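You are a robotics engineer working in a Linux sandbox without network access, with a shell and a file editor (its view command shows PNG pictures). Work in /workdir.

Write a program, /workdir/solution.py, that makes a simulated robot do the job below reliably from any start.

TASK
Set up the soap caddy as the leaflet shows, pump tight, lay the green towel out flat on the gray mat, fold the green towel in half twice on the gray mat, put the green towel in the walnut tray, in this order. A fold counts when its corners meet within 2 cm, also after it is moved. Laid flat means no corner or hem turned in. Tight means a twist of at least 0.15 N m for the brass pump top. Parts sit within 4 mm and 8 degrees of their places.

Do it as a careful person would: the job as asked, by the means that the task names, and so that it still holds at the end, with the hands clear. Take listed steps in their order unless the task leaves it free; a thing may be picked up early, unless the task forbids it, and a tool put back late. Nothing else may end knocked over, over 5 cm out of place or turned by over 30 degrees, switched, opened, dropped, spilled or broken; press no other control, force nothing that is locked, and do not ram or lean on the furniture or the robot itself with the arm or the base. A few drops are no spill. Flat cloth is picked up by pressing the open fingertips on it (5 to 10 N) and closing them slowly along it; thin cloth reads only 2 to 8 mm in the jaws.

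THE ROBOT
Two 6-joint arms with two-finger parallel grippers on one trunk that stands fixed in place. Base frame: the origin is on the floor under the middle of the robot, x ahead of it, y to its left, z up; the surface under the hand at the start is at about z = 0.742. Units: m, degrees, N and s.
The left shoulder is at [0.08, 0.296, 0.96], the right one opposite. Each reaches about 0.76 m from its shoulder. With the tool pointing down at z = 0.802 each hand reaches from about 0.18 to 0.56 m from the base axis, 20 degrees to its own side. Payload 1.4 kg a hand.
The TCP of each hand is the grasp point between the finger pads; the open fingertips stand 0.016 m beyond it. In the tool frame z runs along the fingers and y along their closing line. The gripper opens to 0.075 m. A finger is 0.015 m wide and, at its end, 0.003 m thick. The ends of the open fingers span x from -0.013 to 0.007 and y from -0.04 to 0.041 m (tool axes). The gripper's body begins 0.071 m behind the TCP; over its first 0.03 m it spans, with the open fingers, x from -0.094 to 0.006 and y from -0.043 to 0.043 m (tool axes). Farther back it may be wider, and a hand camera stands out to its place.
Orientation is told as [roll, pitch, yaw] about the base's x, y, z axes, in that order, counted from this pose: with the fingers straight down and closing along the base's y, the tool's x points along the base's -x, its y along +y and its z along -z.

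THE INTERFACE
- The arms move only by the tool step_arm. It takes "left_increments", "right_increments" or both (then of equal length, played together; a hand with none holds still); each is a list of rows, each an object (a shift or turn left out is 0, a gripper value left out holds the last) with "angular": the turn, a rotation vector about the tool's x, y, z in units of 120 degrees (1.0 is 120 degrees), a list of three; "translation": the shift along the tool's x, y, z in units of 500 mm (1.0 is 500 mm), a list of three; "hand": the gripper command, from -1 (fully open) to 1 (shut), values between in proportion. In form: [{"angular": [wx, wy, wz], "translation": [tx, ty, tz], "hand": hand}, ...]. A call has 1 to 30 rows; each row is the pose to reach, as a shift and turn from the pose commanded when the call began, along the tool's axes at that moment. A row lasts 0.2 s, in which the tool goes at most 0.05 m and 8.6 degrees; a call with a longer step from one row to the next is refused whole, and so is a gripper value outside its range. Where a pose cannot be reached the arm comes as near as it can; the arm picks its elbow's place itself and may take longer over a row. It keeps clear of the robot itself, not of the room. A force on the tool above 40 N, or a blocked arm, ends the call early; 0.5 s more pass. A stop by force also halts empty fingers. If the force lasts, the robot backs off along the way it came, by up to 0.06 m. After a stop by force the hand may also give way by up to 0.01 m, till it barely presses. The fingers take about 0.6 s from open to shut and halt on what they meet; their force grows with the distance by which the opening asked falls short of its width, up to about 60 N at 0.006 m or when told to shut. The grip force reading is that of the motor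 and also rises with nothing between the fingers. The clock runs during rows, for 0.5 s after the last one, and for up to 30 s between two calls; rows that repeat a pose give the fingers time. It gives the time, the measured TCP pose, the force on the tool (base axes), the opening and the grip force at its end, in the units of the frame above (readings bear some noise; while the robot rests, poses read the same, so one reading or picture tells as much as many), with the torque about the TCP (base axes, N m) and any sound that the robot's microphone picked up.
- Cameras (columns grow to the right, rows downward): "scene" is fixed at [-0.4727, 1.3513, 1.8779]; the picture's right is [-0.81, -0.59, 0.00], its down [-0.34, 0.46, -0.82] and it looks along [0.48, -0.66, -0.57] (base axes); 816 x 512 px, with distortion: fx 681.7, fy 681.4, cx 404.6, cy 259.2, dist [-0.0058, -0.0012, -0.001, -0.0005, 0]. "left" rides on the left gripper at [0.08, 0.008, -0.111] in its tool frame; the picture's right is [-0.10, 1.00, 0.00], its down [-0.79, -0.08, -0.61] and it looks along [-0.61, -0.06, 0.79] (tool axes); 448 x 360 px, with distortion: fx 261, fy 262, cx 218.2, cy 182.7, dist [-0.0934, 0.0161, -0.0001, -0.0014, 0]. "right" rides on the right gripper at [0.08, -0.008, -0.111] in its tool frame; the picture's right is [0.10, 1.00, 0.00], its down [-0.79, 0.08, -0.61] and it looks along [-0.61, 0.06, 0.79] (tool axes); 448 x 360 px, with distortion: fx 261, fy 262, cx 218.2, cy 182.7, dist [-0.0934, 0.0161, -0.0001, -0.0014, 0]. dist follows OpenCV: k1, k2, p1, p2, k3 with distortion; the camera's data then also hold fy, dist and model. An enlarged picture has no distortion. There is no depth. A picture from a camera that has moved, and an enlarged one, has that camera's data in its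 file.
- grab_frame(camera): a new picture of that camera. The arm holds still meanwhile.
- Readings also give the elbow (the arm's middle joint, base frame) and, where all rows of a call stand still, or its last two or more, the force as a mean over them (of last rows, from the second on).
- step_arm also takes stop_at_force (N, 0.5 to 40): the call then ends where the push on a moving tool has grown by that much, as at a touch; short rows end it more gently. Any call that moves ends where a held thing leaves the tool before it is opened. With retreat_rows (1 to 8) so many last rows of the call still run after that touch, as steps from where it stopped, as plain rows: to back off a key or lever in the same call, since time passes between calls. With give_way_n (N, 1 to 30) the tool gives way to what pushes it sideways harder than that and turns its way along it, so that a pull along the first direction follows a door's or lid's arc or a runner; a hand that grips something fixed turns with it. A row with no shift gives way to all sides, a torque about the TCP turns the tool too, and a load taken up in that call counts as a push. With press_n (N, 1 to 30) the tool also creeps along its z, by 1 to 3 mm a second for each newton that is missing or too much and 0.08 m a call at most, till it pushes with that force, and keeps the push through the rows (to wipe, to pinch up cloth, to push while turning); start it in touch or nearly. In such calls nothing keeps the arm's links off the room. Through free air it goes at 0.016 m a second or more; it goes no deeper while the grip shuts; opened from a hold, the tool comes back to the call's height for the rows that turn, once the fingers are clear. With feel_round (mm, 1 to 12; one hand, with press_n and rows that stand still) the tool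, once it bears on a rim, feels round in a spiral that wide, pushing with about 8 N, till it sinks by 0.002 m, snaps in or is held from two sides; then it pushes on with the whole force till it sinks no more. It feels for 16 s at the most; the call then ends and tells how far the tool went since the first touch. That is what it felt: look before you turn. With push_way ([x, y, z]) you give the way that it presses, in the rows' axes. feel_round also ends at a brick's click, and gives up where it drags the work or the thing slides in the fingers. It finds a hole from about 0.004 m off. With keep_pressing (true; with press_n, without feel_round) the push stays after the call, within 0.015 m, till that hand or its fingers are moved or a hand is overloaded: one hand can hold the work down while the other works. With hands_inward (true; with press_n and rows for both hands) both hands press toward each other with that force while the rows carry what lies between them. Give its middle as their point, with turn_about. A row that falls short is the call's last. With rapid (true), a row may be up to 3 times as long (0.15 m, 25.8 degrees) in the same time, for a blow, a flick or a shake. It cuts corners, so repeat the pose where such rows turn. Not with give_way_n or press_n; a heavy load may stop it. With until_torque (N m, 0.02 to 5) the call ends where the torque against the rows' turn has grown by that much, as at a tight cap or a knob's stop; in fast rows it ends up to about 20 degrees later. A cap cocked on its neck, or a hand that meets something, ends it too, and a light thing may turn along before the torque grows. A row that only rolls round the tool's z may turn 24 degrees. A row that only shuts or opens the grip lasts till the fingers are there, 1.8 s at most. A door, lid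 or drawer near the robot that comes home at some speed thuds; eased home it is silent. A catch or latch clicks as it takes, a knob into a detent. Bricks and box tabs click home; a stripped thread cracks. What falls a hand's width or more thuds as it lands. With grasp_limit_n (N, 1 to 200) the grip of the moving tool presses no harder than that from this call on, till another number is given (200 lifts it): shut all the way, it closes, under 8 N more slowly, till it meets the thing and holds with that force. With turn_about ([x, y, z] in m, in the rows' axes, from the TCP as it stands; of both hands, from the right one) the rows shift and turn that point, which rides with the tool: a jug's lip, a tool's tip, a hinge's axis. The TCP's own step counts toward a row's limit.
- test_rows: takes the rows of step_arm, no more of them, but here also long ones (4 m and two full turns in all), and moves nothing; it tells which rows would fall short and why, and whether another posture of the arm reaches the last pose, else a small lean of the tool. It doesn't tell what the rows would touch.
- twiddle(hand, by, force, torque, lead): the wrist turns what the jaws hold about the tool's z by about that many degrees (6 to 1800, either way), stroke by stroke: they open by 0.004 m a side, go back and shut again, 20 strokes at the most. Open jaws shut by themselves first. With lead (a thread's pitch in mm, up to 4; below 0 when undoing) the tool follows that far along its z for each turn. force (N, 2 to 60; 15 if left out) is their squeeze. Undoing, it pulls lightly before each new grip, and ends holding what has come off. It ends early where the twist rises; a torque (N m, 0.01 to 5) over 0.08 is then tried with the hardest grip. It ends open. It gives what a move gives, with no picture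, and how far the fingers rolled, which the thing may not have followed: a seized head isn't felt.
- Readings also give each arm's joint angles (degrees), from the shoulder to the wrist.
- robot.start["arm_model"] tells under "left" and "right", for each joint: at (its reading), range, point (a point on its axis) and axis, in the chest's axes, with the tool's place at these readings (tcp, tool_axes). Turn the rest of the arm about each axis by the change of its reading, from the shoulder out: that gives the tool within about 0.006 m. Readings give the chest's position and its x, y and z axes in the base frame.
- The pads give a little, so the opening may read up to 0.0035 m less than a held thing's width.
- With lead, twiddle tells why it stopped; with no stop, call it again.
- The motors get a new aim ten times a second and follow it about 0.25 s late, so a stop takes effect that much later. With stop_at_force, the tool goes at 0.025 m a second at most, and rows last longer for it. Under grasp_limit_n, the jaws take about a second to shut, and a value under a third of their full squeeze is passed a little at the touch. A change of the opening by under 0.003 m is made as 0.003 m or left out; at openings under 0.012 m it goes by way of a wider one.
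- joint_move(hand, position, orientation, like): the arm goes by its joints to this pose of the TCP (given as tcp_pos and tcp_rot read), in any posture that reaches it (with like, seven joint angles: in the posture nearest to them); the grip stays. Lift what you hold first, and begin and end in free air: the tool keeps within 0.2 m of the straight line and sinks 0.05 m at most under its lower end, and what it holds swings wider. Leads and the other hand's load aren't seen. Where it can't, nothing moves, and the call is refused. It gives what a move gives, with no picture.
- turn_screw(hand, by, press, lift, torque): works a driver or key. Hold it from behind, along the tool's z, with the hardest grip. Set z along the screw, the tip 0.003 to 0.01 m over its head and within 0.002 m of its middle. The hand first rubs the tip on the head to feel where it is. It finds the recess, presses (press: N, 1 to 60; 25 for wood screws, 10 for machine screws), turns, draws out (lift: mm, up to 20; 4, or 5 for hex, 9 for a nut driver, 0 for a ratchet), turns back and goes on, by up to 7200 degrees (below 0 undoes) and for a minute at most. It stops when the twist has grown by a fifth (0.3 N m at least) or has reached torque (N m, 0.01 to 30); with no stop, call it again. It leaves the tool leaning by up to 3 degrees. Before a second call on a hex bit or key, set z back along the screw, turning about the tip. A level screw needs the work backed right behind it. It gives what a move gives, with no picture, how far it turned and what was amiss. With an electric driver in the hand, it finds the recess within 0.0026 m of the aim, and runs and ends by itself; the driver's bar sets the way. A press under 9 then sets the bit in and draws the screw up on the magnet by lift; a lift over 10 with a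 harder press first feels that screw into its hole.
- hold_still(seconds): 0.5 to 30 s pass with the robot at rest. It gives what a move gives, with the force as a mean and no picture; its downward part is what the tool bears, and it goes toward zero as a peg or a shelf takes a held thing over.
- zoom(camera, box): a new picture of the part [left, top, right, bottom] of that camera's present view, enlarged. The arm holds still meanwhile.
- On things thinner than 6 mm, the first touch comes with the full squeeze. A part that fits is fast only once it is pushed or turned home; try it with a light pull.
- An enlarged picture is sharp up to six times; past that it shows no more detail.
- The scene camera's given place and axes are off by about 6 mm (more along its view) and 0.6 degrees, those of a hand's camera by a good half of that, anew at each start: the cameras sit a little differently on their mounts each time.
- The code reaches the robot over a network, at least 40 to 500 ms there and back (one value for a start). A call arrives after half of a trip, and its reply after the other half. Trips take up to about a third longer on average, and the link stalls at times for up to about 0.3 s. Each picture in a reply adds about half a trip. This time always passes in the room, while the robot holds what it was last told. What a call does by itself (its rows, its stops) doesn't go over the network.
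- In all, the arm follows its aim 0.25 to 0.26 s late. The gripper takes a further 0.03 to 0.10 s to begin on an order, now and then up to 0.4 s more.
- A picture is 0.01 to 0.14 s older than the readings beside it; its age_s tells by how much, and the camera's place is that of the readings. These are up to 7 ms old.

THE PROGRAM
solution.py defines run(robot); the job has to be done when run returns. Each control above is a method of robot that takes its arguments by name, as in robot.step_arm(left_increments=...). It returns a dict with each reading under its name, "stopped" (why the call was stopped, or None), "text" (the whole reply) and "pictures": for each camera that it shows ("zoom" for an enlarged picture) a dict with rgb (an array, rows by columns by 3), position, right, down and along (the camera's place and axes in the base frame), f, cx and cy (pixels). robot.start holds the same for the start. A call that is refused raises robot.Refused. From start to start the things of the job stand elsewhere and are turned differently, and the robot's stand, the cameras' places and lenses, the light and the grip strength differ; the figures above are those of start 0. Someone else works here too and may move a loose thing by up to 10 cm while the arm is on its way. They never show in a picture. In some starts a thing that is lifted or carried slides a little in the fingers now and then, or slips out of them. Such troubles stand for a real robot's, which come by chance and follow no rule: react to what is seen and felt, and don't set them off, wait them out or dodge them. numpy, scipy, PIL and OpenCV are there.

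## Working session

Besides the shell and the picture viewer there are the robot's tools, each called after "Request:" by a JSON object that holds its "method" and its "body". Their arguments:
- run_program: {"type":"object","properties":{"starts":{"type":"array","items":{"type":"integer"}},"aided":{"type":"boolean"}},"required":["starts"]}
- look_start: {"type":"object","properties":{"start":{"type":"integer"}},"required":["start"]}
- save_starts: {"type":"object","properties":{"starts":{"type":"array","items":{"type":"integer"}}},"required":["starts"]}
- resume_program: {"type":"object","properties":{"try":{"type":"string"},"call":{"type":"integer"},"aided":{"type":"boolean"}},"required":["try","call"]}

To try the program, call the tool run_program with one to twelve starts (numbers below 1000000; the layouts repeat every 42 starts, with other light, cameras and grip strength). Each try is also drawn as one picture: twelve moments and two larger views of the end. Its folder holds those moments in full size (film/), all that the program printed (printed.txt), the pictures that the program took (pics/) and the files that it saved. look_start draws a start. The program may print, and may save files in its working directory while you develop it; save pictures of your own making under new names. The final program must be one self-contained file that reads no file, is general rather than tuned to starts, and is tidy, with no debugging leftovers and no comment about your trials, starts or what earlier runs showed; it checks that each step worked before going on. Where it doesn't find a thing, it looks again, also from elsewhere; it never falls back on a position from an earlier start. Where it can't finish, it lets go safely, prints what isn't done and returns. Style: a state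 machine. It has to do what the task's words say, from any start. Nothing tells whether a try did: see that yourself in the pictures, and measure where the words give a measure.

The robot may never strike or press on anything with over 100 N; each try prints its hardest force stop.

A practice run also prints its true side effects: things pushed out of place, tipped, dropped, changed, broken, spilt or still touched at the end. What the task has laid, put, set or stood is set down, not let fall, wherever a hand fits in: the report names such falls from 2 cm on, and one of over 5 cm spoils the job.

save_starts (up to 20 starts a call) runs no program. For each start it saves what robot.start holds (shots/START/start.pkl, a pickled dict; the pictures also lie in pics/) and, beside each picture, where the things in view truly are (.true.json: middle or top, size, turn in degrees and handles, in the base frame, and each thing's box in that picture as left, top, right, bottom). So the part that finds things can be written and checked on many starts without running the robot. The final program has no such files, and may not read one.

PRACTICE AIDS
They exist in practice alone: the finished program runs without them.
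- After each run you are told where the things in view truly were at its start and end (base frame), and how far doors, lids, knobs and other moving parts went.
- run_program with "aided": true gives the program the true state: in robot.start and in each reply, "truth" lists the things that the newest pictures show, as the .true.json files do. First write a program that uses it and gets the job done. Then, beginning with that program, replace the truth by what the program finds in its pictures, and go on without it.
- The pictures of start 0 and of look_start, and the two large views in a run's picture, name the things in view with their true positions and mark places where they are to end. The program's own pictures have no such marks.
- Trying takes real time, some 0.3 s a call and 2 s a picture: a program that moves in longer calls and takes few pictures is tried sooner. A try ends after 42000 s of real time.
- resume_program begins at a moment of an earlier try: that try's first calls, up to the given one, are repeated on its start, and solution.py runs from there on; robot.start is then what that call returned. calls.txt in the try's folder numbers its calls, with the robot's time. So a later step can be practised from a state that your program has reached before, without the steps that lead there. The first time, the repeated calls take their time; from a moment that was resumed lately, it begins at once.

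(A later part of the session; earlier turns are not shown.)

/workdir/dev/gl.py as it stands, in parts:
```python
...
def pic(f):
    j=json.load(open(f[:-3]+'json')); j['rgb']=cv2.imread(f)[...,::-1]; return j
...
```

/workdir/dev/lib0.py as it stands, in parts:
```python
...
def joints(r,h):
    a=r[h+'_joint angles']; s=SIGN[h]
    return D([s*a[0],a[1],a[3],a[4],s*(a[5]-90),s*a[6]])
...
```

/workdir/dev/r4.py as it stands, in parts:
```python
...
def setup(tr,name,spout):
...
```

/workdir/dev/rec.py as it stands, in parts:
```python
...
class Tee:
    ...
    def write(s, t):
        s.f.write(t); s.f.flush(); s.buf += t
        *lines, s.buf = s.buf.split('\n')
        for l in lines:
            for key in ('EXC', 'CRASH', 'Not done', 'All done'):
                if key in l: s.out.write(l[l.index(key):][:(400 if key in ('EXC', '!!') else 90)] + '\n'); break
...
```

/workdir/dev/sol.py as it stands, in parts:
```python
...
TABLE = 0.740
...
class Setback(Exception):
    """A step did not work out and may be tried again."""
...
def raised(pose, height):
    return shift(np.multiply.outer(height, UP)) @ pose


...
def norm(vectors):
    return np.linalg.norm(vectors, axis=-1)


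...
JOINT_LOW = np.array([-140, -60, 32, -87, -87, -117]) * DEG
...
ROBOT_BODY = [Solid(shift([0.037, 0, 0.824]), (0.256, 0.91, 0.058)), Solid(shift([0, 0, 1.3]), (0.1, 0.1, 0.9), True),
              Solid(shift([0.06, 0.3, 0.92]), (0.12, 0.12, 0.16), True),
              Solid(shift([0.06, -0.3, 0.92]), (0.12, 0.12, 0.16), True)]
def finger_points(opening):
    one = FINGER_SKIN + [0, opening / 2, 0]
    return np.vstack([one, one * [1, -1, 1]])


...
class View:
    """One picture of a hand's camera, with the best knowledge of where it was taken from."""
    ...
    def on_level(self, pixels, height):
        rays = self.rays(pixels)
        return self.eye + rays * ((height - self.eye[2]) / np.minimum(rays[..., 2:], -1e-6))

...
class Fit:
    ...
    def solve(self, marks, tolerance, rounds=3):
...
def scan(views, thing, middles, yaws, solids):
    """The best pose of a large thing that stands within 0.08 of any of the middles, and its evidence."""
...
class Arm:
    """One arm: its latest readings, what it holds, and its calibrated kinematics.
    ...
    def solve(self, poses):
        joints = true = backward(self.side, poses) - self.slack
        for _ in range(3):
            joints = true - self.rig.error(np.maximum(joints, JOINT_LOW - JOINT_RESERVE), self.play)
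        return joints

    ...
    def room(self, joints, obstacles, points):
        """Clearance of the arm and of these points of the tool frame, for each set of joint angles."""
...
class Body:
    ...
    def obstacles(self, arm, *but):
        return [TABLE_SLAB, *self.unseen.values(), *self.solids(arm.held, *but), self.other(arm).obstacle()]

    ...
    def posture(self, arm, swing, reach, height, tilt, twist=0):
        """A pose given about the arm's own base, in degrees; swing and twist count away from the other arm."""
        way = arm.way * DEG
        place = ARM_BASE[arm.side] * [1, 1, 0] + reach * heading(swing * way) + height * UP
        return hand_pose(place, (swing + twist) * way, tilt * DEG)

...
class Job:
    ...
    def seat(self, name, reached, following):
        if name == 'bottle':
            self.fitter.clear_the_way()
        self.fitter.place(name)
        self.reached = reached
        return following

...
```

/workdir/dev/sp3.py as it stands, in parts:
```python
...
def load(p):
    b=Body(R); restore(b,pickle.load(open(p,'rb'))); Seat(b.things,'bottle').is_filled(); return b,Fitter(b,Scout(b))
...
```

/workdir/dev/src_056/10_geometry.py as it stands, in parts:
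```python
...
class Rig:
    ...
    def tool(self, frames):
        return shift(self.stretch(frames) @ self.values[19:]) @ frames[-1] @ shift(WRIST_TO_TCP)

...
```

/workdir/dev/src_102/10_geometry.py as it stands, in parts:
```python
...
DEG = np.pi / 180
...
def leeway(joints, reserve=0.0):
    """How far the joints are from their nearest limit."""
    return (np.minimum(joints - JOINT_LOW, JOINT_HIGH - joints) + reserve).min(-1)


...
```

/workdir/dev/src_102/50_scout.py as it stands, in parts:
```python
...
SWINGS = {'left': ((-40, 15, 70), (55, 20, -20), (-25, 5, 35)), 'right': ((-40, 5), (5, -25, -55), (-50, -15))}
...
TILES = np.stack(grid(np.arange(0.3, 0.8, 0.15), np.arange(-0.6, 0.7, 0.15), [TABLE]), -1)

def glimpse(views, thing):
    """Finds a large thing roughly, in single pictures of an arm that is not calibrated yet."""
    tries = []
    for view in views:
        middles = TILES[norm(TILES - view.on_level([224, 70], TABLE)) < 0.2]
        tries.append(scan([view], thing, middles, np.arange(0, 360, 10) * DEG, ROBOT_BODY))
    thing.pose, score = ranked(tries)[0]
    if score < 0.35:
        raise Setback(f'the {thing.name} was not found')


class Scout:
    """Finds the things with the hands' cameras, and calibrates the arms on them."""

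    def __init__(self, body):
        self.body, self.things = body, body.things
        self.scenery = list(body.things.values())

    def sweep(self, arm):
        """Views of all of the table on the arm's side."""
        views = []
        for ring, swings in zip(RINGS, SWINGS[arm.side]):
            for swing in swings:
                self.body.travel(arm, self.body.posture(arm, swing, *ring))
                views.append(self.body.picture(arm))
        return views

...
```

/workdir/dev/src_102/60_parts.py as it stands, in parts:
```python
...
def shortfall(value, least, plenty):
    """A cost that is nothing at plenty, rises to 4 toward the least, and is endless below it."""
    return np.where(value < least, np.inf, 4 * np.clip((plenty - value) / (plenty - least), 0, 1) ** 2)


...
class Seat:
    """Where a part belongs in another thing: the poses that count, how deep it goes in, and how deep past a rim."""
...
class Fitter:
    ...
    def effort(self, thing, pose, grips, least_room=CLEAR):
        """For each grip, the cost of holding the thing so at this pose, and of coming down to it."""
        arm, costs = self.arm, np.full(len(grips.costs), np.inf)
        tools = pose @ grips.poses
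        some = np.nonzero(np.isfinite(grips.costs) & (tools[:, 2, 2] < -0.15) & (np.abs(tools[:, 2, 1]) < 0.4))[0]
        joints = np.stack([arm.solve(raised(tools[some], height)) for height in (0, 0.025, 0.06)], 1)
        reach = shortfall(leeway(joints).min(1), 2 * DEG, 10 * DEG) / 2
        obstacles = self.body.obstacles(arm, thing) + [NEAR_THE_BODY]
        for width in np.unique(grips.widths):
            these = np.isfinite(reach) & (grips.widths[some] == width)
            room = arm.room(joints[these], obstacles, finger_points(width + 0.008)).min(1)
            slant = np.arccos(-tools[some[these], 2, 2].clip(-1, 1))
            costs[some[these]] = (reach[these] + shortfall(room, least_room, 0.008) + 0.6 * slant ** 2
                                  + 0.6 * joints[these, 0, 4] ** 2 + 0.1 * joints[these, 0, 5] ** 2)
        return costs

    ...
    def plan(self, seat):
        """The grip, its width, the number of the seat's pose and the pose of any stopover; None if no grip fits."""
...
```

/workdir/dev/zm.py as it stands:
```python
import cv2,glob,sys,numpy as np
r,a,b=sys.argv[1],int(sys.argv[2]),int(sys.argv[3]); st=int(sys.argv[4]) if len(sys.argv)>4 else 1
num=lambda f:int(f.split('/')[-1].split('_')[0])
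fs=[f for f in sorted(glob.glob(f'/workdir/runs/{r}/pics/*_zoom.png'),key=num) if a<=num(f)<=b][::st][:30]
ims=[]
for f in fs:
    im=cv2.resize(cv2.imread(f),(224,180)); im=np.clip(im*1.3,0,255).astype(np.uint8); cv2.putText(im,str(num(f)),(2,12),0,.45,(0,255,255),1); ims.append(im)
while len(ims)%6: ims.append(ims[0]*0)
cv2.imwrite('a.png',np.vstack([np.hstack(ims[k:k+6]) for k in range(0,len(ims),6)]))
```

```bash
cd /workdir/dev; python zm.py 102_start540 70 140 1; cp a.png b.png; python zm.py 102_start540 135 215 1; python -c "
import cv2,numpy as np
cv2.imwrite('a.png',np.vstack([cv2.imread('b.png'),cv2.imread('a.png')]))"; sed -n '/    def place/,/    def clear_the_way/p' src/60_parts.py | head -70; python - <<'E'
import pickle,numpy as np
L=pickle.load(open('/workdir/dev/layouts.pkl','rb'))
print(type(L), len(L)); k=list(L)[0] if isinstance(L,dict) else 0; print(str(L[k])[:600])
E
```

```text
    def place(self, name):
        """Puts a part in its seat, by way of a stopover if need be, until it is seen to sit there."""
        seat = Seat(self.things, name)
        for _ in range(5):
            if self.is_seated(name):
                return
            plan = self.plan(seat)
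            if plan is None or (self.failed_takes > 1 and seat.part.foot() < TABLE + 0.005):
                self.failed_takes = 0
                self.push_clear(seat.part)
                continue
            grip, width, number, stopover = plan
            self.failed_takes += 1
            self.take(seat.part, grip, width, 0.001 if seat.is_entered() else 0.03)
            self.failed_takes = 0
            if stopover is None:
                self.insert(seat, seat.poses()[number])
                self.let_go()
                seat.assume_filled(number)
            else:
                self.put_down(stopover)
        raise Setback(f'the {name} does not sit in its place')

    def plan_stroke(self, angle):
        """Tool poses for the longest turn of the pump's collar along its thread, up to an angle (below 0: tighter).

        The fingertips keep well above the bottle's shoulder: rubbing on it would feel like a tight thread.
        """
        arm, pump = self.arm, self.things['pump']
        hold = pump.pose[:3, 3] + 0.012 * UP
        hold[2] = max(hold[2], pump.base.pose[2, 3] + BOTTLE_SHOULDER + 0.0185)
        count = int(abs(angle) / (3 * DEG)) + 2
        step = np.copysign(max(abs(angle) / count, DEG), angle)
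        yaws, best = arm.outward(hold) + np.sign(step) * np.arange(-126 * DEG, 127 * DEG, abs(step)), []
        for tilt in np.arange(8, 29, 4) * DEG:
            poses = hand_pose(hold, yaws, tilt) @ shift(-PAD)
            joints = np.array([arm.solve(poses), arm.solve(raised(poses, 0.048))])
            room = arm.room(joints, self.body.obstacles(arm, pump, pump.base), finger_points(0.05))
            free = (leeway(joints[0]) > DEG) & (leeway(joints[1], JOINT_RESERVE) > DEG) & (room > 0.008).all(0)
            for first in np.nonzero(spout_room(inverse(pump.pose) @ poses, 0.03) > 0.004)[0]:
                length = np.append(free[first:first + min(count + 1, 66)], False).argmin()
                if length > len(best) + 2:
                    best = poses[first:first + length]
        if len(best) < min(count - 1, 10):
            raise Setback('no way to turn the pump')
        return raised(best, np.arange(len(best)) * step * THREAD_SLOPE)

    def twist(self, stroke, most_torque):
        """Turns the gripped pump along a stroke, in bits that shorten as it tightens; tells whether it resists.

        The thread sets the hand's height; the hand only keeps bearing on it lightly.
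        """
        body, arm, pump = self.body, self.arm, self.things['pump']
        torque = IDLE_TORQUE
        while len(stroke):
            bit, stroke = np.split(stroke, [int(np.clip(2 + (TIGHT - torque) / 0.028, 2, 9))])
            sink = 0.001 * np.clip(1 - body.reply['left_contact_force'][2] / LIGHT_FORCE, -1, 1)
            bit, before = raised(bit, arm.pose()[2, 3] - sink - bit[0, 2, 3]), hand_yaw(arm)
            ran = body.follow({arm: bit}, twist=6 * DEG, until_torque=most_torque)
            angle, torque = wrap(before - hand_yaw(arm)), body.reply['left_wrist_torque'][2]
            gain = max(angle, -THREAD_RUN_UP - self.screwed)
            self.screwed += gain
            pump.pose = nudged(pump.pose, -gain * THREAD_SLOPE * UP, -angle * UP)
            pump.pose_on_base = inverse(pump.base.pose) @ pump.pose
            if torque > TIGHT or not ran:
                return torque > TIGHT or 'torque' in (body.reply['stopped'] or '')
        return False

    def bear_down(self):
        for _ in range(3):
<class 'list'> 37
(0, {'square soap bottle': {'name': 'square soap bottle', 'centre': [0.246, 0.501, 0.785], 'size': [0.05, 0.05, 0.09], 'yaw': -20.0, 'tilt': 0, 'foot_top_z': [0.74, 0.83]}, 'votive candle': {'name': 'votive candle', 'centre': [0.324, 0.486, 0.765], 'size': [0.042, 0.042, 0.05], 'yaw': -176.0, 'tilt': 0, 'foot_top_z': [0.74, 0.79]}, 'soap dish': {'name': 'soap dish', 'centre': [0.208, 0.345, 0.749], 'size': [0.076, 0.056, 0.018], 'yaw': -14.0, 'tilt': 0, 'foot_top_z': [0.74, 0.758]}, 'guest soap': {'name': 'guest soap', 'centre': [0.222, 0.265, 0.751], 'size': [0.06, 0.04, 0.022], 'yaw': 6.0, '
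```

View /workdir/dev/a.png

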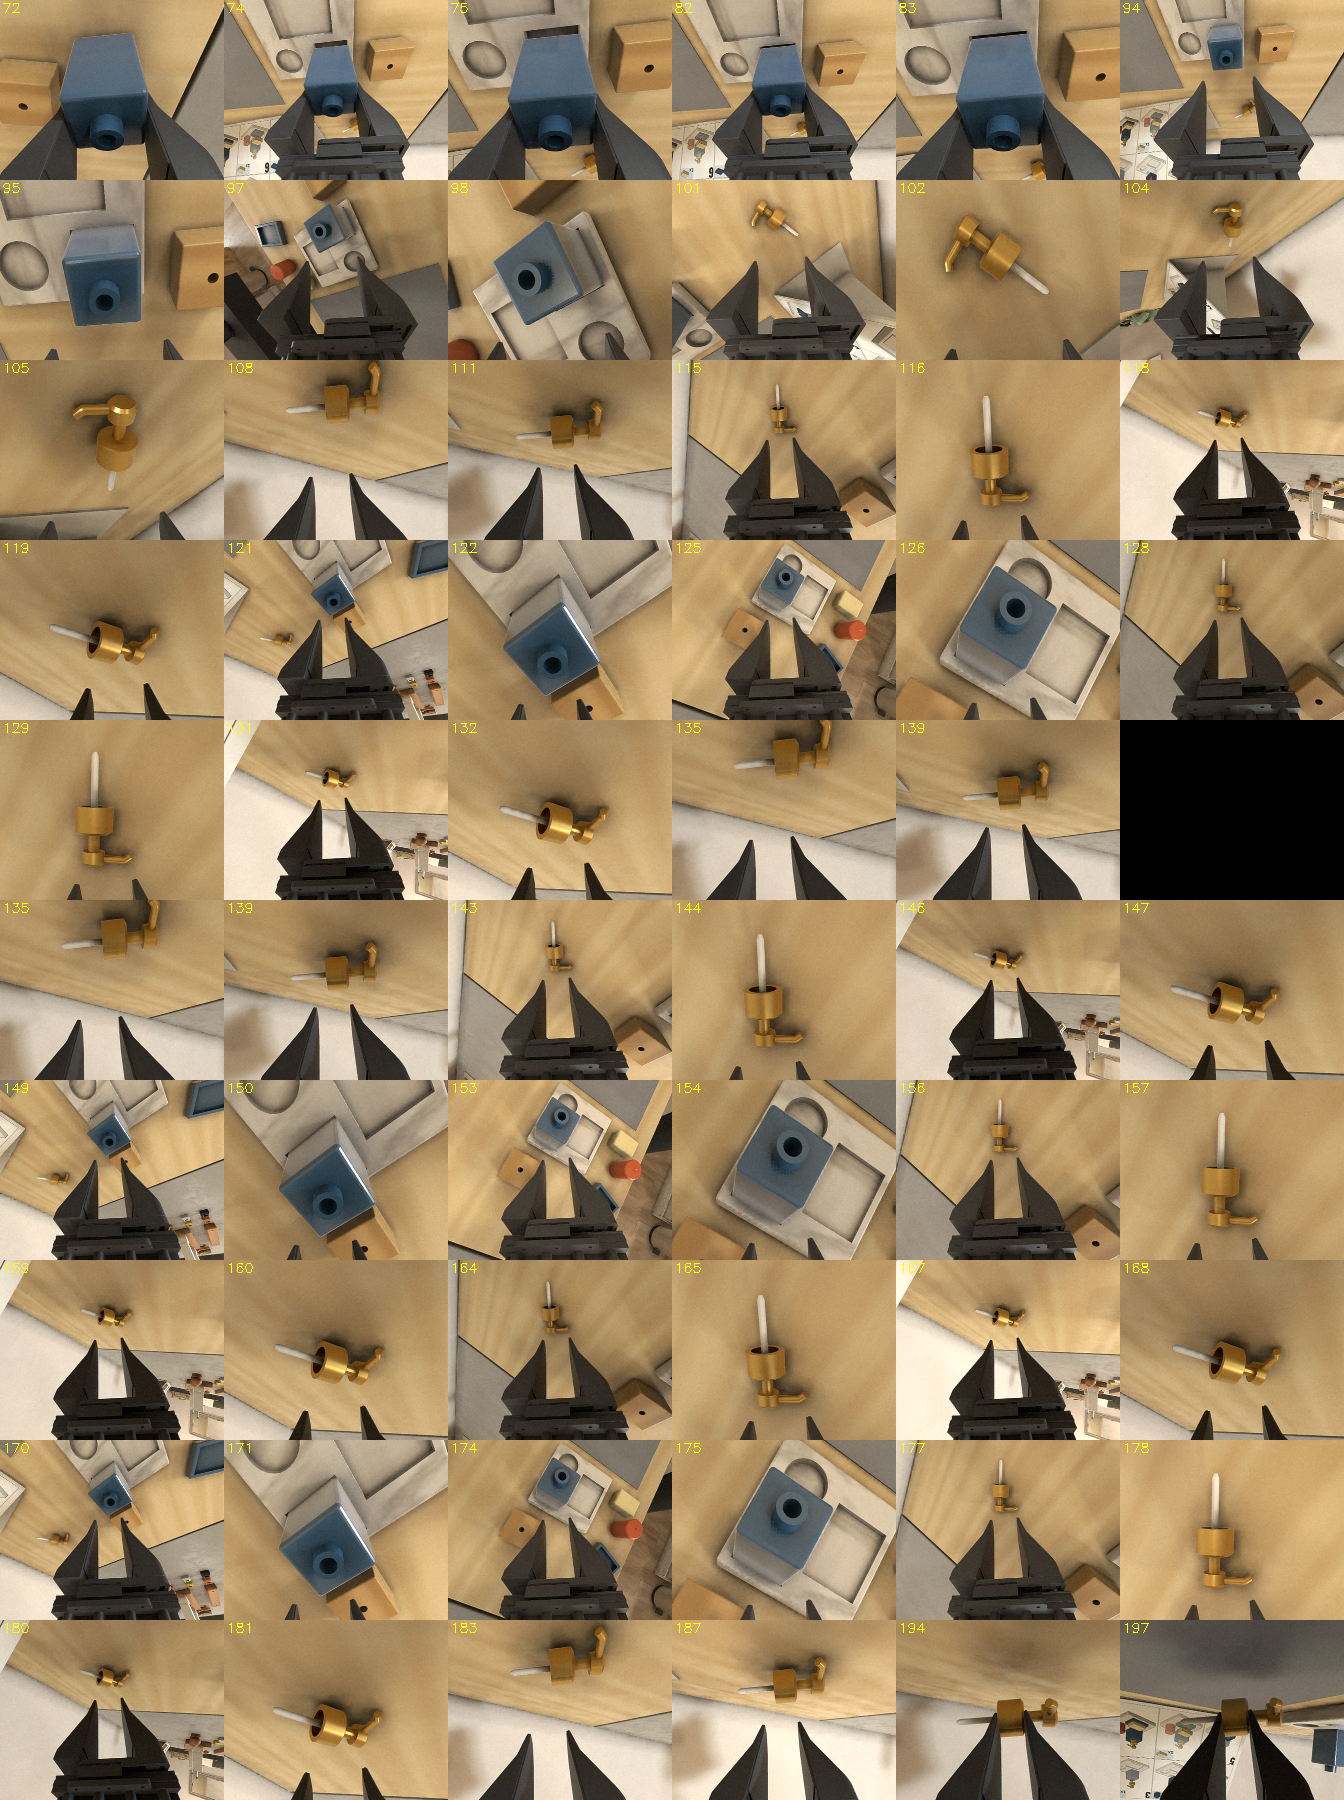

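```bash
cd /workdir/dev; grep -n "JOINT_LOW\|JOINT_HIGH\|JOINT_RESERVE =" src/10_geometry.py; sed -n '/^def backward/,/^def jacobian/p' src/10_geometry.py; cat > rc.py <<'E'
from gl import *
np.set_printoptions(precision=3,suppress=True)
for d,ns in (('102_start540',(108,111,135,139,183,187,194)),):
    arm=Arm('left',S)
    for n in ns:
        v=View(pic(f'/workdir/runs/{d}/pics/{n:03d}_zoom.png'),arm,[])
        print(n,v.joints/DEG,leeway(v.joints)/DEG,v.tool[:3,3],v.tool[:3,2])
L=pickle.load(open('/workdir/dev/layouts.pkl','rb'))
for s,t in L:
    r={k:np.hypot(v['centre'][0]-.06,v['centre'][1]-.3) for k,v in t.items() if any(w in k for w in('bottle','candle','dish','guest','pump top'))}
    k=max(r,key=r.get)
    if r[k]>.53: print(s,k,round(r[k],3),t[k]['centre'],t[k]['yaw'],t[k]['tilt'])
E
python rc.py; cat ../runs/093_start539/printed.txt; grep -l "beyond the left" ../runs/0[6-9]*/printed.txt ../runs/1*/printed.txt; cat dry.py | head -60
```

```text
124:JOINT_LOW = np.array([-140, -60, 32, -87, -87, -117]) * DEG
125:JOINT_HIGH = np.array([140, 115, 150, 87, 87, 117]) * DEG
126:JOINT_RESERVE = np.array([5, 2, 9, 1.5, 1.5, 1.5]) * DEG
173:    return (np.minimum(joints - JOINT_LOW, JOINT_HIGH - joints) + reserve).min(-1)
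def backward(side, pose):
    """Joint angles for a pose or an array of poses; out of reach, the elbow is past its limit."""
    wrist = apply(pose, -WRIST_TO_TCP) - ARM_BASE[side]
    swing = bearing(wrist)
    rest = turn('z', -swing) @ pose
    pitch = np.arctan2(rest[..., 0, 2], rest[..., 2, 2]) % (2 * np.pi)
    out = norm(wrist[..., :2]) - 0.02 - 0.074 * np.sin(pitch)
    high = wrist[..., 2] - 0.074 * np.cos(pitch)
    upper, lower = 0.264, np.hypot(0.06, 0.245)
    bend = np.arccos(np.clip((out ** 2 + high ** 2 - upper ** 2 - lower ** 2) / (2 * upper * lower), -1, 1))
    shoulder = np.arctan2(out, high) - np.arctan2(lower * np.sin(bend), upper + lower * np.cos(bend))
    elbow = bend + np.arctan2(0.06, 0.245)
    return np.stack([swing, shoulder, elbow, pitch - shoulder - elbow,
                     -np.arcsin(np.clip(rest[..., 1, 2], -1, 1)),
                     np.arctan2(rest[..., 1, 0], rest[..., 1, 1])], -1)


def leeway(joints, reserve=0.0):
    """How far the joints are from their nearest limit."""
    return (np.minimum(joints - JOINT_LOW, JOINT_HIGH - joints) + reserve).min(-1)


def jacobian(frames):
108 [ 12.551  70.085  36.931  28.756  -3.149 -18.562] 4.930741860898861 [0.703 0.438 0.834] [ 0.668  0.205 -0.715]
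111 [ 12.18   67.082  50.805  15.564  -3.358 -18.349] 18.805441467348015 [0.7   0.434 0.805] [ 0.696  0.21  -0.687]
135 [ 11.926  68.225  39.765  26.741  -4.365 -18.493] 7.7651773335429635 [0.705 0.435 0.84 ] [ 0.677  0.221 -0.702]
139 [ 12.651  68.008  49.34   16.397  -2.61  -18.162] 17.339991388798857 [0.7   0.437 0.803] [ 0.694  0.202 -0.691]
183 [ 11.332  62.913  55.428  11.819  -6.139 -18.485] 23.4281032010913 [0.703 0.433 0.829] [ 0.724  0.254 -0.641]
187 [ 11.254  63.124  63.01    1.318  -7.675 -18.635] 31.00974645681247 [0.7   0.436 0.804] [ 0.746  0.285 -0.603]
194 [ 11.612  64.242  61.148   5.027  -5.903 -18.445] 29.147583449855464 [0.695 0.434 0.794] [ 0.721  0.253 -0.645]
5 brass pump top 0.644 [0.701, 0.358, 0.755] -171.0 101
18 brass pump top 0.536 [0.583, 0.416, 0.755] 161.0 101
30 brass pump top 0.579 [0.6, 0.509, 0.755] 55.0 101
15 brass pump top 0.587 [0.642, 0.376, 0.757] -52.0 101
2 brass pump top 0.553 [0.537, 0.58, 0.755] -14.0 101
4 brass pump top 0.576 [0.55, 0.603, 0.755] -77.0 101
6 brass pump top 0.547 [0.604, 0.356, 0.755] 89.0 101
7 soap dish 0.573 [0.609, 0.463, 0.749] -26.0 0
10 votive candle 0.544 [0.52, 0.59, 0.765] -70.0 0
14 square soap bottle 0.591 [0.646, 0.379, 0.785] 95.0 0
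21 square soap bottle 0.645 [0.692, 0.431, 0.785] 5.0 0
32 brass pump top 0.586 [0.609, 0.504, 0.755] 75.0 101
9 votive candle 0.554 [0.537, 0.582, 0.765] 111.0 0
17 brass pump top 0.545 [0.587, 0.44, 0.755] -32.0 101
20 square soap bottle 0.562 [0.596, 0.469, 0.785] -53.0 0
24 brass pump top 0.556 [0.595, 0.453, 0.755] -15.0 101
26 square soap bottle 0.576 [0.586, 0.535, 0.785] 114.0 0
28 brass pump top 0.602 [0.658, 0.372, 0.755] -94.0 101
36 brass pump top 0.66 [0.707, 0.431, 0.755] -150.0 101
38 square soap bottle 0.622 [0.649, 0.5, 0.785] 161.0 0
Setback in "seat the pump": a move lies beyond the left arm's reach
Setback in "seat the pump": a move lies beyond the left arm's reach
All done
../runs/078_start40/printed.txt
../runs/093_start539/printed.txt
../runs/102_start540/printed.txt
exec(open('o5.py').read())
import io,contextlib
note=peek=lambda *a:None; layer_corners=lambda v,c,w:print('slant',round(np.arccos(unit(v.eye-c)[2])/DEG)) or np.zeros((2,2))
def poly_patch(P):
    P=np.array(P)
    def votes(s,views,colour,solids=()):
        m=np.zeros(s.points.shape[:2],np.uint8); cv2.fillPoly(m,[np.round(s.cells(P)).astype(np.int32)],1); return m*1.,np.ones(m.shape)
    Chart.votes=votes; return Patch([],P.mean(0),[])
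def rect(c,l,w): return [c+[sx*w/2,sy*l/2,0] for sx,sy in ((1,1),(1,-1),(-1,-1),(-1,1))]
def drive(s,paths,**k):
    for a,p in paths.items(): a.joints=np.array(p[-1]); a.width=max(a.opening,.004)
    return True
Body.drive=drive
def send(s,**k):
    for a in (s.left,s.right):
        if a.side+'_increments' in k: a.width=.004
    return True
Body.send=send; Body.picture=lambda s,a,*k:None; Hands.drift=lambda *a:np.zeros(3)
Laundry.look_in_tray=lambda s:s.look_at(s.body.right,s.tray.centre(),4)
Body.picture=lambda s,a,*k:SimpleNamespace(eye=(a.pose()@a.rig.mount())[:3,3])
def make(mx,my):
    b=world('049_start0'); T=b.things; d=np.array([mx,my,0])-T['mat'].pose[:3,3]*[1,1,0]
    for t in T.values(): t.pose=shift(d)@t.pose
    T['leaflet'].pose=shift([mx+.2,my+.18,TABLE])
    b.unseen['right']=Solid(shift([.5,my-1.09,1]),(2,1,2))
    for n in ('bottle','pump','candle','dish','soap'): Seat(T,n).assume_filled(0)
    l=Laundry(b,Scout(b)); l.hands.stand_by(b.left); l.hands.stand_by(b.right); return b,l
def seen(P): p=poly_patch(P); Hands.patch=lambda *a:p; return p
def shake(l,arm):
    c=l.centre(); l.hands.stand_by(l.body.other(arm)); l.hands.pinch({arm:l.hands.poise(arm,c+[0,.1*arm.way,0],[0],.05)}); l.take_heap=lambda *p:arm
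    y=(.19 if arm.way>0 else -.24)-.405*arm.way; l.shake_out(seen([c+[-.04,y,0],c+[.05,y+.15*arm.way,0],c+[-.13,y+.15*arm.way,0]]),0)
def lay(l,way,ang):
    c=l.centre(); A=[c+[.125*way,.175,0],c+[.125*way,-.175,0]]
    if ang: A=[c+[-.1,.215,0],c+[.1,-.07,0]] if ang>0 else [c+[.1,.07,0],c+[-.1,-.215,0]]
    l.lay_out([(p,unit(c-.05*AHEAD*abs(ang)-p)) for p in A],way)
def heap(l):
    c=l.centre(); l.trail(l.take_heap(seen(rect(c+[.23,-.42,0],.2,.14)),0))
def stow(l): c=l.centre(); p=seen(rect(np.array([SX(c),c[1]+.08-DR(c),.742]),.18,.13)); l.stow(p); l.corners_meet(l.body.right,p,1,l.tray.centre()+[.065,.09,0],4)
SX=lambda c:c[0]+.06-np.clip(c[0]+.065-.42,0,.125)
DR=lambda c:max(.178+c[1]-max(c[1]*1.1,.09),0)
def fold2(l):
    c=l.centre(); m=np.array([SX(c),c[1],.742]); p=poly_patch(rect(m,.355,.128)); seen(rect(m-DR(c)*LEFT,.355,.128)); l.fold_across(p)
steps=dict(heap=heap,shakeL=lambda l:shake(l,l.body.left),shakeR=lambda l:shake(l,l.body.right),layP=lambda l:lay(l,1,1),layM=lambda l:lay(l,1,-1),layF=lambda l:lay(l,1,0),layN=lambda l:lay(l,-1,0),
 fold1=lambda l:l.fold_lengthwise([poly_patch(rect(l.centre(),.355,.255)),seen(rect(l.centre()+(SX(l.centre())-l.centre()[0]-.065)*AHEAD,.355,.255))][0]),fold2=fold2,stow=stow)
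for m in [(.355,.155),(.355,-.045),(.405,-.095),(.455,.155),(.455,-.045),(.505,.005),(.455,.055),(.355,.105),(.355,.055),(.455,.105)]:
    for n,f in steps.items():
        if len(sys.argv)>1 and n not in sys.argv: continue
        b,l=make(*m); o=io.StringIO()
        try:
            with contextlib.redirect_stdout(o):
                seen(rect(l.centre(),.3,.2)); l.look(); f(l); l.look()
            if len(sys.argv)>1: print(m,n,o.getvalue().replace('\n',' ').replace('course ','').replace('. ',' ').replace('  ',' '))
        except Setback as e: print(m,n,e,[(t.name,t.lineno) for t in traceback.extract_tb(e.__traceback__)[2:]])
```

```bash
cd /workdir/dev; grep -l layouts.pkl *.py; cat pl.py | head -50; cat ../runs/078_start40/printed.txt
```

```text
r2.py
r4.py
rc.py
from replay import *
def cps(r): return sorted(int(f.split('_')[-1][:-4]) for f in glob.glob(r.dir+'/cp_*.pkl'))
class R0: start=pickle.load(open('/workdir/shots/0/start.pkl','rb'))
def views_at(r,ns):
    c=max([k for k in cps(r) if k<=max(ns)] or cps(r)[:1]); b=Body(R0); restore(b,pickle.load(open(r.dir+'/cp_%d.pkl'%c,'rb'))); V=[]
    for n in ns:
        q=r.log[max(k for k in r.log if k<=n and r.log[k][1]!='zoom')][3]
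        for a in (b.left,b.right): a.note(q); a.slack=a.slack*0
        a=getattr(b,r.log[n][2]['camera']); v=View(r.get(n)['pictures']['zoom'],a,b.woods[a.side]); v.blank(b.other(a).obstacle()); v.n=n; V.append(v)
    return b,V
def look_at(run,n,layers=1):
    r=Replay(run); c=max(k for k in cps(r) if k<n); b,V=views_at(r,[k for k in r.ims if c<k<=n]); p=Hands(b).patch(V,b.things['mat'].pose[:3,3],layers); p.b=b
    p.true=np.array(next(t for k in range(n,0,-1) for t in r.log[k][3].get('truth') or [] if 'towel' in t['name'])['own_corners']); return p
Setback in "seat the pump": a move lies beyond the left arm's reach
All done
```

```bash
cd /workdir/dev; cat r2.py; echo ----; cat r1.py; echo ----; cat r4.py
```

```text
from r1 import *
import sys
name=sys.argv[1]; N=int(sys.argv[2])
import glob,json,re
# true layouts
L=[]
for f in sorted(glob.glob('/workdir/runs/0[5-7][0-9]_start*/log.pkl')):
    S=int(re.findall(r'start(\d+)',f)[0])%42
    if S in [l[0] for l in L]: continue
    tr={}; h=open(f,'rb')
    try:
        for _ in range(45):
            for t in pickle.load(h)[3].get('truth') or []: tr.setdefault(t['name'],t)
    except EOFError: pass
    if len(tr)>=10 and abs(tr['square soap bottle']['centre'][2]-.785)<.002: L.append((S,tr))
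pickle.dump(L,open('layouts.pkl','wb')); print(len(L),sorted(l[0] for l in L)); print(L[0][1])
----
import pickle,numpy as np
from sol import *
np.set_printoptions(precision=1,suppress=True,linewidth=200)
def world(cx,cy,upto='soap'):
    b=Body(SimpleNamespace(start=pickle.load(open('/workdir/shots/0/start.pkl','rb')))); T=b.things; b.unseen={}
    b.right.joints=b.right.solve(b.posture(b.right,-3,.26,.99,10))
    T['caddy'].pose=shift([cx,cy,TABLE]); T['mat'].pose=shift([cx+.005,cy-.305,TABLE]); T['stand'].pose=shift([cx+.049,cy+.123,TABLE])
    for n in SEATS:
        if n==upto: break
        Seat(T,n).assume_filled(0)
    return b,T,Fitter(b,Scout(b))
if __name__=='__main__':
    b,T,F=world(.35,.26); T['pump'].pose=T['bottle'].pose@shift(.078*UP)@turn('z',169*DEG)
    s=T['soap']; s.pose=shift([.207,.3,TABLE])@turn('z',83*DEG); g=Grips(s); arm=b.left
    e=F.effort(s,s.pose,g); print('finite',np.isfinite(e).sum(),e.min())
    tools=s.pose@g.poses; some=np.nonzero((tools[:,2,2]<-.15))[0]
    J=np.stack([arm.solve(raised(tools[some],h)) for h in (0,.025,.06)],1); lw=leeway(J)/DEG
    ob=b.obstacles(arm,s)
    for i,k in enumerate(some):
        if lw[i].min()>-8:
            r=arm.room(J[i],ob,finger_points(g.widths[k]+.008))*1e3
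            if r.min()>-15:
                each=[arm.room(J[i],[o],finger_points(g.widths[k]+.008)).min() for o in ob]
                print(g.widths[k],'z',tools[k,:3,2]*10,'h%.0f'%(tools[k,2,3]*1e3-740),'J',J[i,0]/DEG,'lee',lw[i],'room',r,'self %.0f'%(arm.room(J[i],[],finger_points(.04)).min()*1e3),np.argmin(each))
----
from r1 import *
import sys,time
L=pickle.load(open('layouts.pkl','rb'))
N={'bottle':'square soap bottle','pump':'brass pump top','candle':'votive candle','dish':'soap dish','soap':'guest soap'}
def setup(tr,name,spout):
    c=tr['marble soap caddy']['centre']; b,T,F=world(c[0],c[1],name)
    g=tr['pump stand']; T['stand'].pose=shift([*g['centre'][:2],TABLE])@turn('z',g['yaw']*DEG)
    for n,full in N.items():
        t=T[n]; g=tr[full]
        if t.pose is None:
            if n=='pump':
                att=attitudes(t,False)[0][0]
                t.pose=shift([*g['centre'][:2],0])@turn('z',(g['yaw']+PY)*DEG)@t.resting(att) if g['tilt']>20 else T['stand'].pose@shift(.04*UP)@turn('z',g['yaw']*DEG)
            else: t.pose=shift([*g['centre'][:2],TABLE])@turn('z',(g['yaw']+90)*DEG)
        elif n=='pump': t.pose=T['bottle'].pose@shift(.078*UP)@turn('z',spout)
    g=tr.get('soap caddy leaflet')
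    if g:
        t=T['leaflet']; t.pose=shift([*g['centre'][:2],0])@turn('z',(g['yaw']+90)*DEG)@t.resting(np.eye(4))
    return b,T,F,c
PY=-92
if __name__=='__main__':
  rng=np.random.default_rng(1); bad=[]
  for name in sys.argv[2:]:
    tot=0; costs=[]
    for S,tr in L:
        for k in range(int(sys.argv[1])):
            spout=rng.uniform(0,6.28); b,T,F,c=setup(tr,name,spout); t=T[name]
            move=shift(heading(rng.uniform(0,6.28))*rng.uniform(.04,.1)*(k>0)); t.pose=move@t.pose
            t.pose=nudged(t.pose,0*UP,UP*rng.normal()*3*DEG)
            P=apply(t.pose,t.points)
            if k and (P[:,0].min()<c[0]-.19 or P[:,1].max()>c[1]+.29 or gap(np.vstack([s.skin() for s in t.solids()]),0.,b.solids(t))<.012): continue
            g=Grips(t); e=(g.costs+F.effort(t,t.pose,g)).min(); tot+=1; costs.append(e)
            if not np.isfinite(e): bad.append((name,S,spout,t.pose)); print(name,S,k,(t.centre()[:2]*1e3).round(),'yaw %.0f'%(bearing(t.pose[:3,1])/DEG),'caddy',c[:2],'spout %.0f'%(spout/DEG))
    print('==',name,tot,(~np.isfinite(costs)).sum(),np.percentile(np.minimum(costs,99),[50,90,99]))
  pickle.dump(bad,open('bad_%s.pkl'%sys.argv[2],'wb'))
```

```bash
cd /workdir/dev; export OMP_NUM_THREADS=1; cat > r7.py <<'E'
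from r4 import *
import io,contextlib
out={}
for S,tr in L:
    for name in N:
        b,T,F,c=setup(tr,name,-90*DEG); seat=Seat(T,name)
        with contextlib.redirect_stdout(io.StringIO()): p=F.plan(seat)
        if p is None: out[S,name]=None; continue
        g,w,n,st=p; a=b.left; row=[]
        for pose in (T[name].pose, seat.poses()[n] if st is None else st):
            t=pose@g; J=a.solve(raised(t,np.array([0,.025,.06])))
            row+=[J[:,2].min()/DEG,np.arccos(-t[2,2])/DEG,min(20,1e3*a.room(J,b.obstacles(a,T[name]),finger_points(w+.008)).min())]
        out[S,name]=np.array(row+[w*1e3,st is not None])
pickle.dump(out,open(sys.argv[1],'wb'))
E
(python r7.py /tmp/old.pkl &) ; sleep 5
python - <<'E'
import re
p='/workdir/dev/src/50_scout.py'; s=open(p).read()
old=s[s.index('def glimpse'):s.index('class Scout')]
new='''def glimpse(views, thing):
    """Finds a large thing roughly, where single pictures of an arm that is not calibrated yet agree on it."""
    tries = []
    for view in views:
        middles = TILES[norm(TILES - view.on_level([224, 70], TABLE)) < 0.32]
        tries.append(scan([view], thing, middles, np.arange(0, 360, 10) * DEG, ROBOT_BODY))
    hits = [(pose, score) for pose, score in tries if score > 0.35]
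    if not hits:
        raise Setback(f'the {thing.name} was not found')
    poses, scores = (np.array(column) for column in zip(*hits))
    support = (cdist(poses[:, :3, 3], poses[:, :3, 3]) < 0.1) @ scores ** 4
    thing.pose = poses[(support * scores ** 2).argmax()]


'''
s=s.replace(old,new)
s=s.replace('''        self.scenery = list(body.things.values())
''','''        self.scenery = list(body.things.values())
        self.sweep_offsets = {side: itertools.cycle((0, 9, -9)) for side in SWINGS}
''')
s=s.replace('''        """Views of all of the table on the arm's side."""
        views = []
''','''        """Views of all of the table on the arm's side, each time from somewhat other places."""
        views, offset = [], next(self.sweep_offsets[arm.side])
''').replace("self.body.posture(arm, swing, *ring)","self.body.posture(arm, swing + offset, *ring)")
open(p,'w').write(s)
p='/workdir/dev/src/60_parts.py'; s=open(p).read()
s=s.replace('''        reach = shortfall(leeway(joints).min(1), 2 * DEG, 10 * DEG) / 2
''','''        stretch = shortfall(joints[..., 2].min(1), JOINT_LOW[2], 52 * DEG)
        reach = stretch + shortfall(leeway(joints).min(1), 2 * DEG, 10 * DEG) / 2
''')
open(p,'w').write(s)
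E
python build.py lib; time python r7.py /tmp/new.pkl; sleep 5; python - <<'E'
import pickle,numpy as np
np.set_printoptions(precision=0,suppress=True,linewidth=200)
a,b=(pickle.load(open(f'/tmp/{n}.pkl','rb')) for n in('old','new'))
print(len(a))
for k in a:
    if a[k] is None or b[k] is None or np.abs(a[k]-b[k]).max()>.5 or min(a[k][[0,3]])<52: print(k,a[k],b[k])
E
```

```text
185
(5, 'bottle') [76.  6. 20. 46.  6. 20. 50.  0.] [86. 12. 20. 62. 12. 20. 50.  0.]
(5, 'pump') None None
(5, 'candle') [111.   0.  20.  45.   0.  15.  42.   0.] [118.   6.  20.  55.   6.  10.  42.   0.]
(18, 'bottle') [ 51.  18.  20. 107.  18.  20.  50.   0.] [ 51.  18.  20. 107.  18.  20.  50.   0.]
(18, 'pump') [44. 20.  6. 70. 20.  8. 30.  1.] [54. 25.  5. 67. 25.  7. 30.  1.]
(22, 'pump') [ 37.  16.   7. 104.  16.  19.  20.   1.] [ 68.  24.   3. 108.  24.  18.  20.   1.]
(22, 'candle') [45. 12. 20. 80. 12.  6. 42.  0.] [75. 24. 20. 74. 24. 10. 42.  0.]
(30, 'pump') [ 48.  32.   4. 125.  32.   6.  30.   1.] [ 48.  32.   4. 125.  32.   6.  30.   1.]
(30, 'candle') [58.  6. 20. 52.  6. 11. 42.  0.] [58.  6. 20. 52.  6. 11. 42.  0.]
(1, 'candle') [ 42.   6.  20. 111.   6.  10.  42.   0.] [52.  6. 18. 97.  6. 11. 42.  0.]
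(15, 'bottle') [80.  6. 20. 46.  6. 20. 50.  0.] [89. 12. 20. 62. 12. 20. 50.  0.]
(15, 'candle') [109.   0.  17.  45.   0.  15.  42.   0.] [115.   6.  17.  55.   6.  10.  42.   0.]
(2, 'bottle') [ 48.  18.  20. 105.  18.  20.  50.   0.] [ 61.  24.  20. 112.  24.  20.  50.   0.]
(6, 'bottle') [ 51.  24.  20. 102.  24.  20.  50.   0.] [ 51.  24.  20. 102.  24.  20.  50.   0.]
(6, 'pump') [ 44.  20.   5. 104.  20.   7.  30.   1.] [58. 25.  5. 93. 25.  7. 30.  1.]
(7, 'pump') [ 42.  15.   5. 117.  15.   7.  30.   1.] [ 57.  20.   5. 123.  20.   7.  30.   1.]
(7, 'dish') [ 49.  30.   9. 119.  30.   1.  56.   0.] [ 49.  30.   9. 119.  30.   1.  56.   0.]
(11, 'bottle') [58.  0. 20. 50.  0. 20. 50.  0.] [68.  6. 20. 64.  6. 20. 50.  0.]
(11, 'pump') [45. 42.  4. 76. 60.  6. 30.  0.] [45. 42.  4. 76. 60.  6. 30.  0.]
(12, 'pump') [46.  7.  7. 99.  7.  9. 30.  1.] [49.  9.  6. 92.  9.  8. 30.  1.]
(14, 'bottle') [42. 30. 20. 95. 30. 20. 50.  0.] [ 60.  36.  20. 103.  36.  20.  50.   0.]
(14, 'candle') [114.   0.  12.  45.   0.  15.  42.   0.] [121.   6.  12.  55.   6.  10.  42.   0.]
(21, 'bottle') [ 40.  42.  20. 111.  42.  19.  50.   0.] [ 57.  48.  17. 117.  48.  15.  50.   0.]
(21, 'candle') [103.   0.  20.  45.   0.  15.  42.   0.] [110.   6.  20.  55.   6.  10.  42.   0.]
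(32, 'pump') [ 49.  37.   5. 131.  37.   7.  30.   1.] [ 55.  32.   4. 132.  32.   6.  30.   1.]
(32, 'candle') [50.  6. 20. 57.  6. 11. 42.  0.] [57.  0. 20. 74.  0. 15. 42.  0.]
(17, 'bottle') [47.  6. 20. 99.  6. 20. 50.  0.] [ 63.  12.  20. 106.  12.  20.  50.   0.]
(20, 'bottle') [ 41.  24.  20. 115.  24.  20.  50.   0.] [ 59.  30.  20. 122.  30.  20.  50.   0.]
(34, 'dish') [ 46.   6.  11. 118.   6.   4.  56.   0.] [ 54.   0.   8. 119.   0.   2.  56.   0.]
(35, 'pump') [45.  7.  7. 70.  7.  9. 30.  1.] [54.  9.  6. 80.  9.  8. 30.  1.]
(36, 'bottle') [47.  6. 20. 70.  6. 20. 50.  0.] [62. 12. 20. 80. 12. 20. 50.  0.]
(38, 'bottle') [51. 48. 20. 56. 48. 20. 50.  0.] [51. 48. 20. 56. 48. 20. 50.  0.]
(38, 'candle') [106.   0.  20.  45.   0.  15.  42.   0.] [113.   6.  20.  55.   6.  10.  42.   0.]
real	1m55.007s
user	1m53.388s
sys	0m0.507s
```

```bash
cd /workdir/dev; python - <<'E'
import pickle,numpy as np
np.set_printoptions(precision=0,suppress=True,linewidth=200)
a,b=(pickle.load(open(f'/tmp/{n}.pkl','rb')) for n in('old','new'))
print(a[36,'pump'],b[36,'pump'])
L=dict(pickle.load(open('layouts.pkl','rb')))
for s in (5,36):
    for k in ('brass pump top','soap caddy leaflet','marble soap caddy','pump stand'): print(s,L[s].get(k))
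E
ls -d ../runs/* | awk -F'start' '$2%42==5 || $2%42==36'; cat ../runs/102_start551/printed.txt; python zm.py 102_start551 85 160 1
```

```text
[ 62.  52.  11. 137.  52.  11.  20.   1.] [ 62.  52.  11. 137.  52.  11.  20.   1.]
5 {'name': 'brass pump top', 'centre': [0.701, 0.358, 0.755], 'size': [0.048, 0.03, 0.081], 'yaw': -171.0, 'tilt': 101, 'foot_top_z': [0.728, 0.782]}
5 {'name': 'soap caddy leaflet', 'centre': [0.836, 0.071, 0.873], 'size': [0.42, 0.193, 0.265], 'yaw': -86.0, 'tilt': 0, 'foot_top_z': [0.74, 1.005]}
5 {'name': 'marble soap caddy', 'centre': [0.5, 0.31, 0.751], 'size': [0.136, 0.136, 0.022], 'yaw': -90.0, 'tilt': 0, 'foot_top_z': [0.74, 0.762]}
5 {'name': 'pump stand', 'centre': [0.549, 0.433, 0.76], 'size': [0.056, 0.056, 0.04], 'yaw': -90.0, 'tilt': 0, 'foot_top_z': [0.74, 0.78]}
36 {'name': 'brass pump top', 'centre': [0.707, 0.431, 0.755], 'size': [0.048, 0.03, 0.081], 'yaw': -150.0, 'tilt': 101, 'foot_top_z': [0.728, 0.782]}
36 {'name': 'soap caddy leaflet', 'centre': [0.765, 0.113, 0.873], 'size': [0.42, 0.193, 0.265], 'yaw': -82.0, 'tilt': 0, 'foot_top_z': [0.74, 1.005]}
36 {'name': 'marble soap caddy', 'centre': [0.45, 0.36, 0.751], 'size': [0.136, 0.136, 0.022], 'yaw': -90.0, 'tilt': 0, 'foot_top_z': [0.74, 0.762]}
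36 {'name': 'pump stand', 'centre': [0.499, 0.483, 0.76], 'size': [0.056, 0.056, 0.04], 'yaw': -90.0, 'tilt': 0, 'foot_top_z': [0.74, 0.78]}
../runs/013_start36
../runs/024_start36
../runs/024_start5
../runs/027_start5
../runs/028_start5
../runs/049_start5
../runs/050_start5
../runs/051_start5
../runs/052_start5
../runs/059_start89
../runs/060_start131
../runs/064_start257
../runs/065_start5
../runs/077_start330
../runs/078_start383
../runs/084_start456
../runs/085_start467
../runs/090_start498
../runs/100_start509
../runs/101_start509
../runs/102_start540
../runs/102_start551
All done
```

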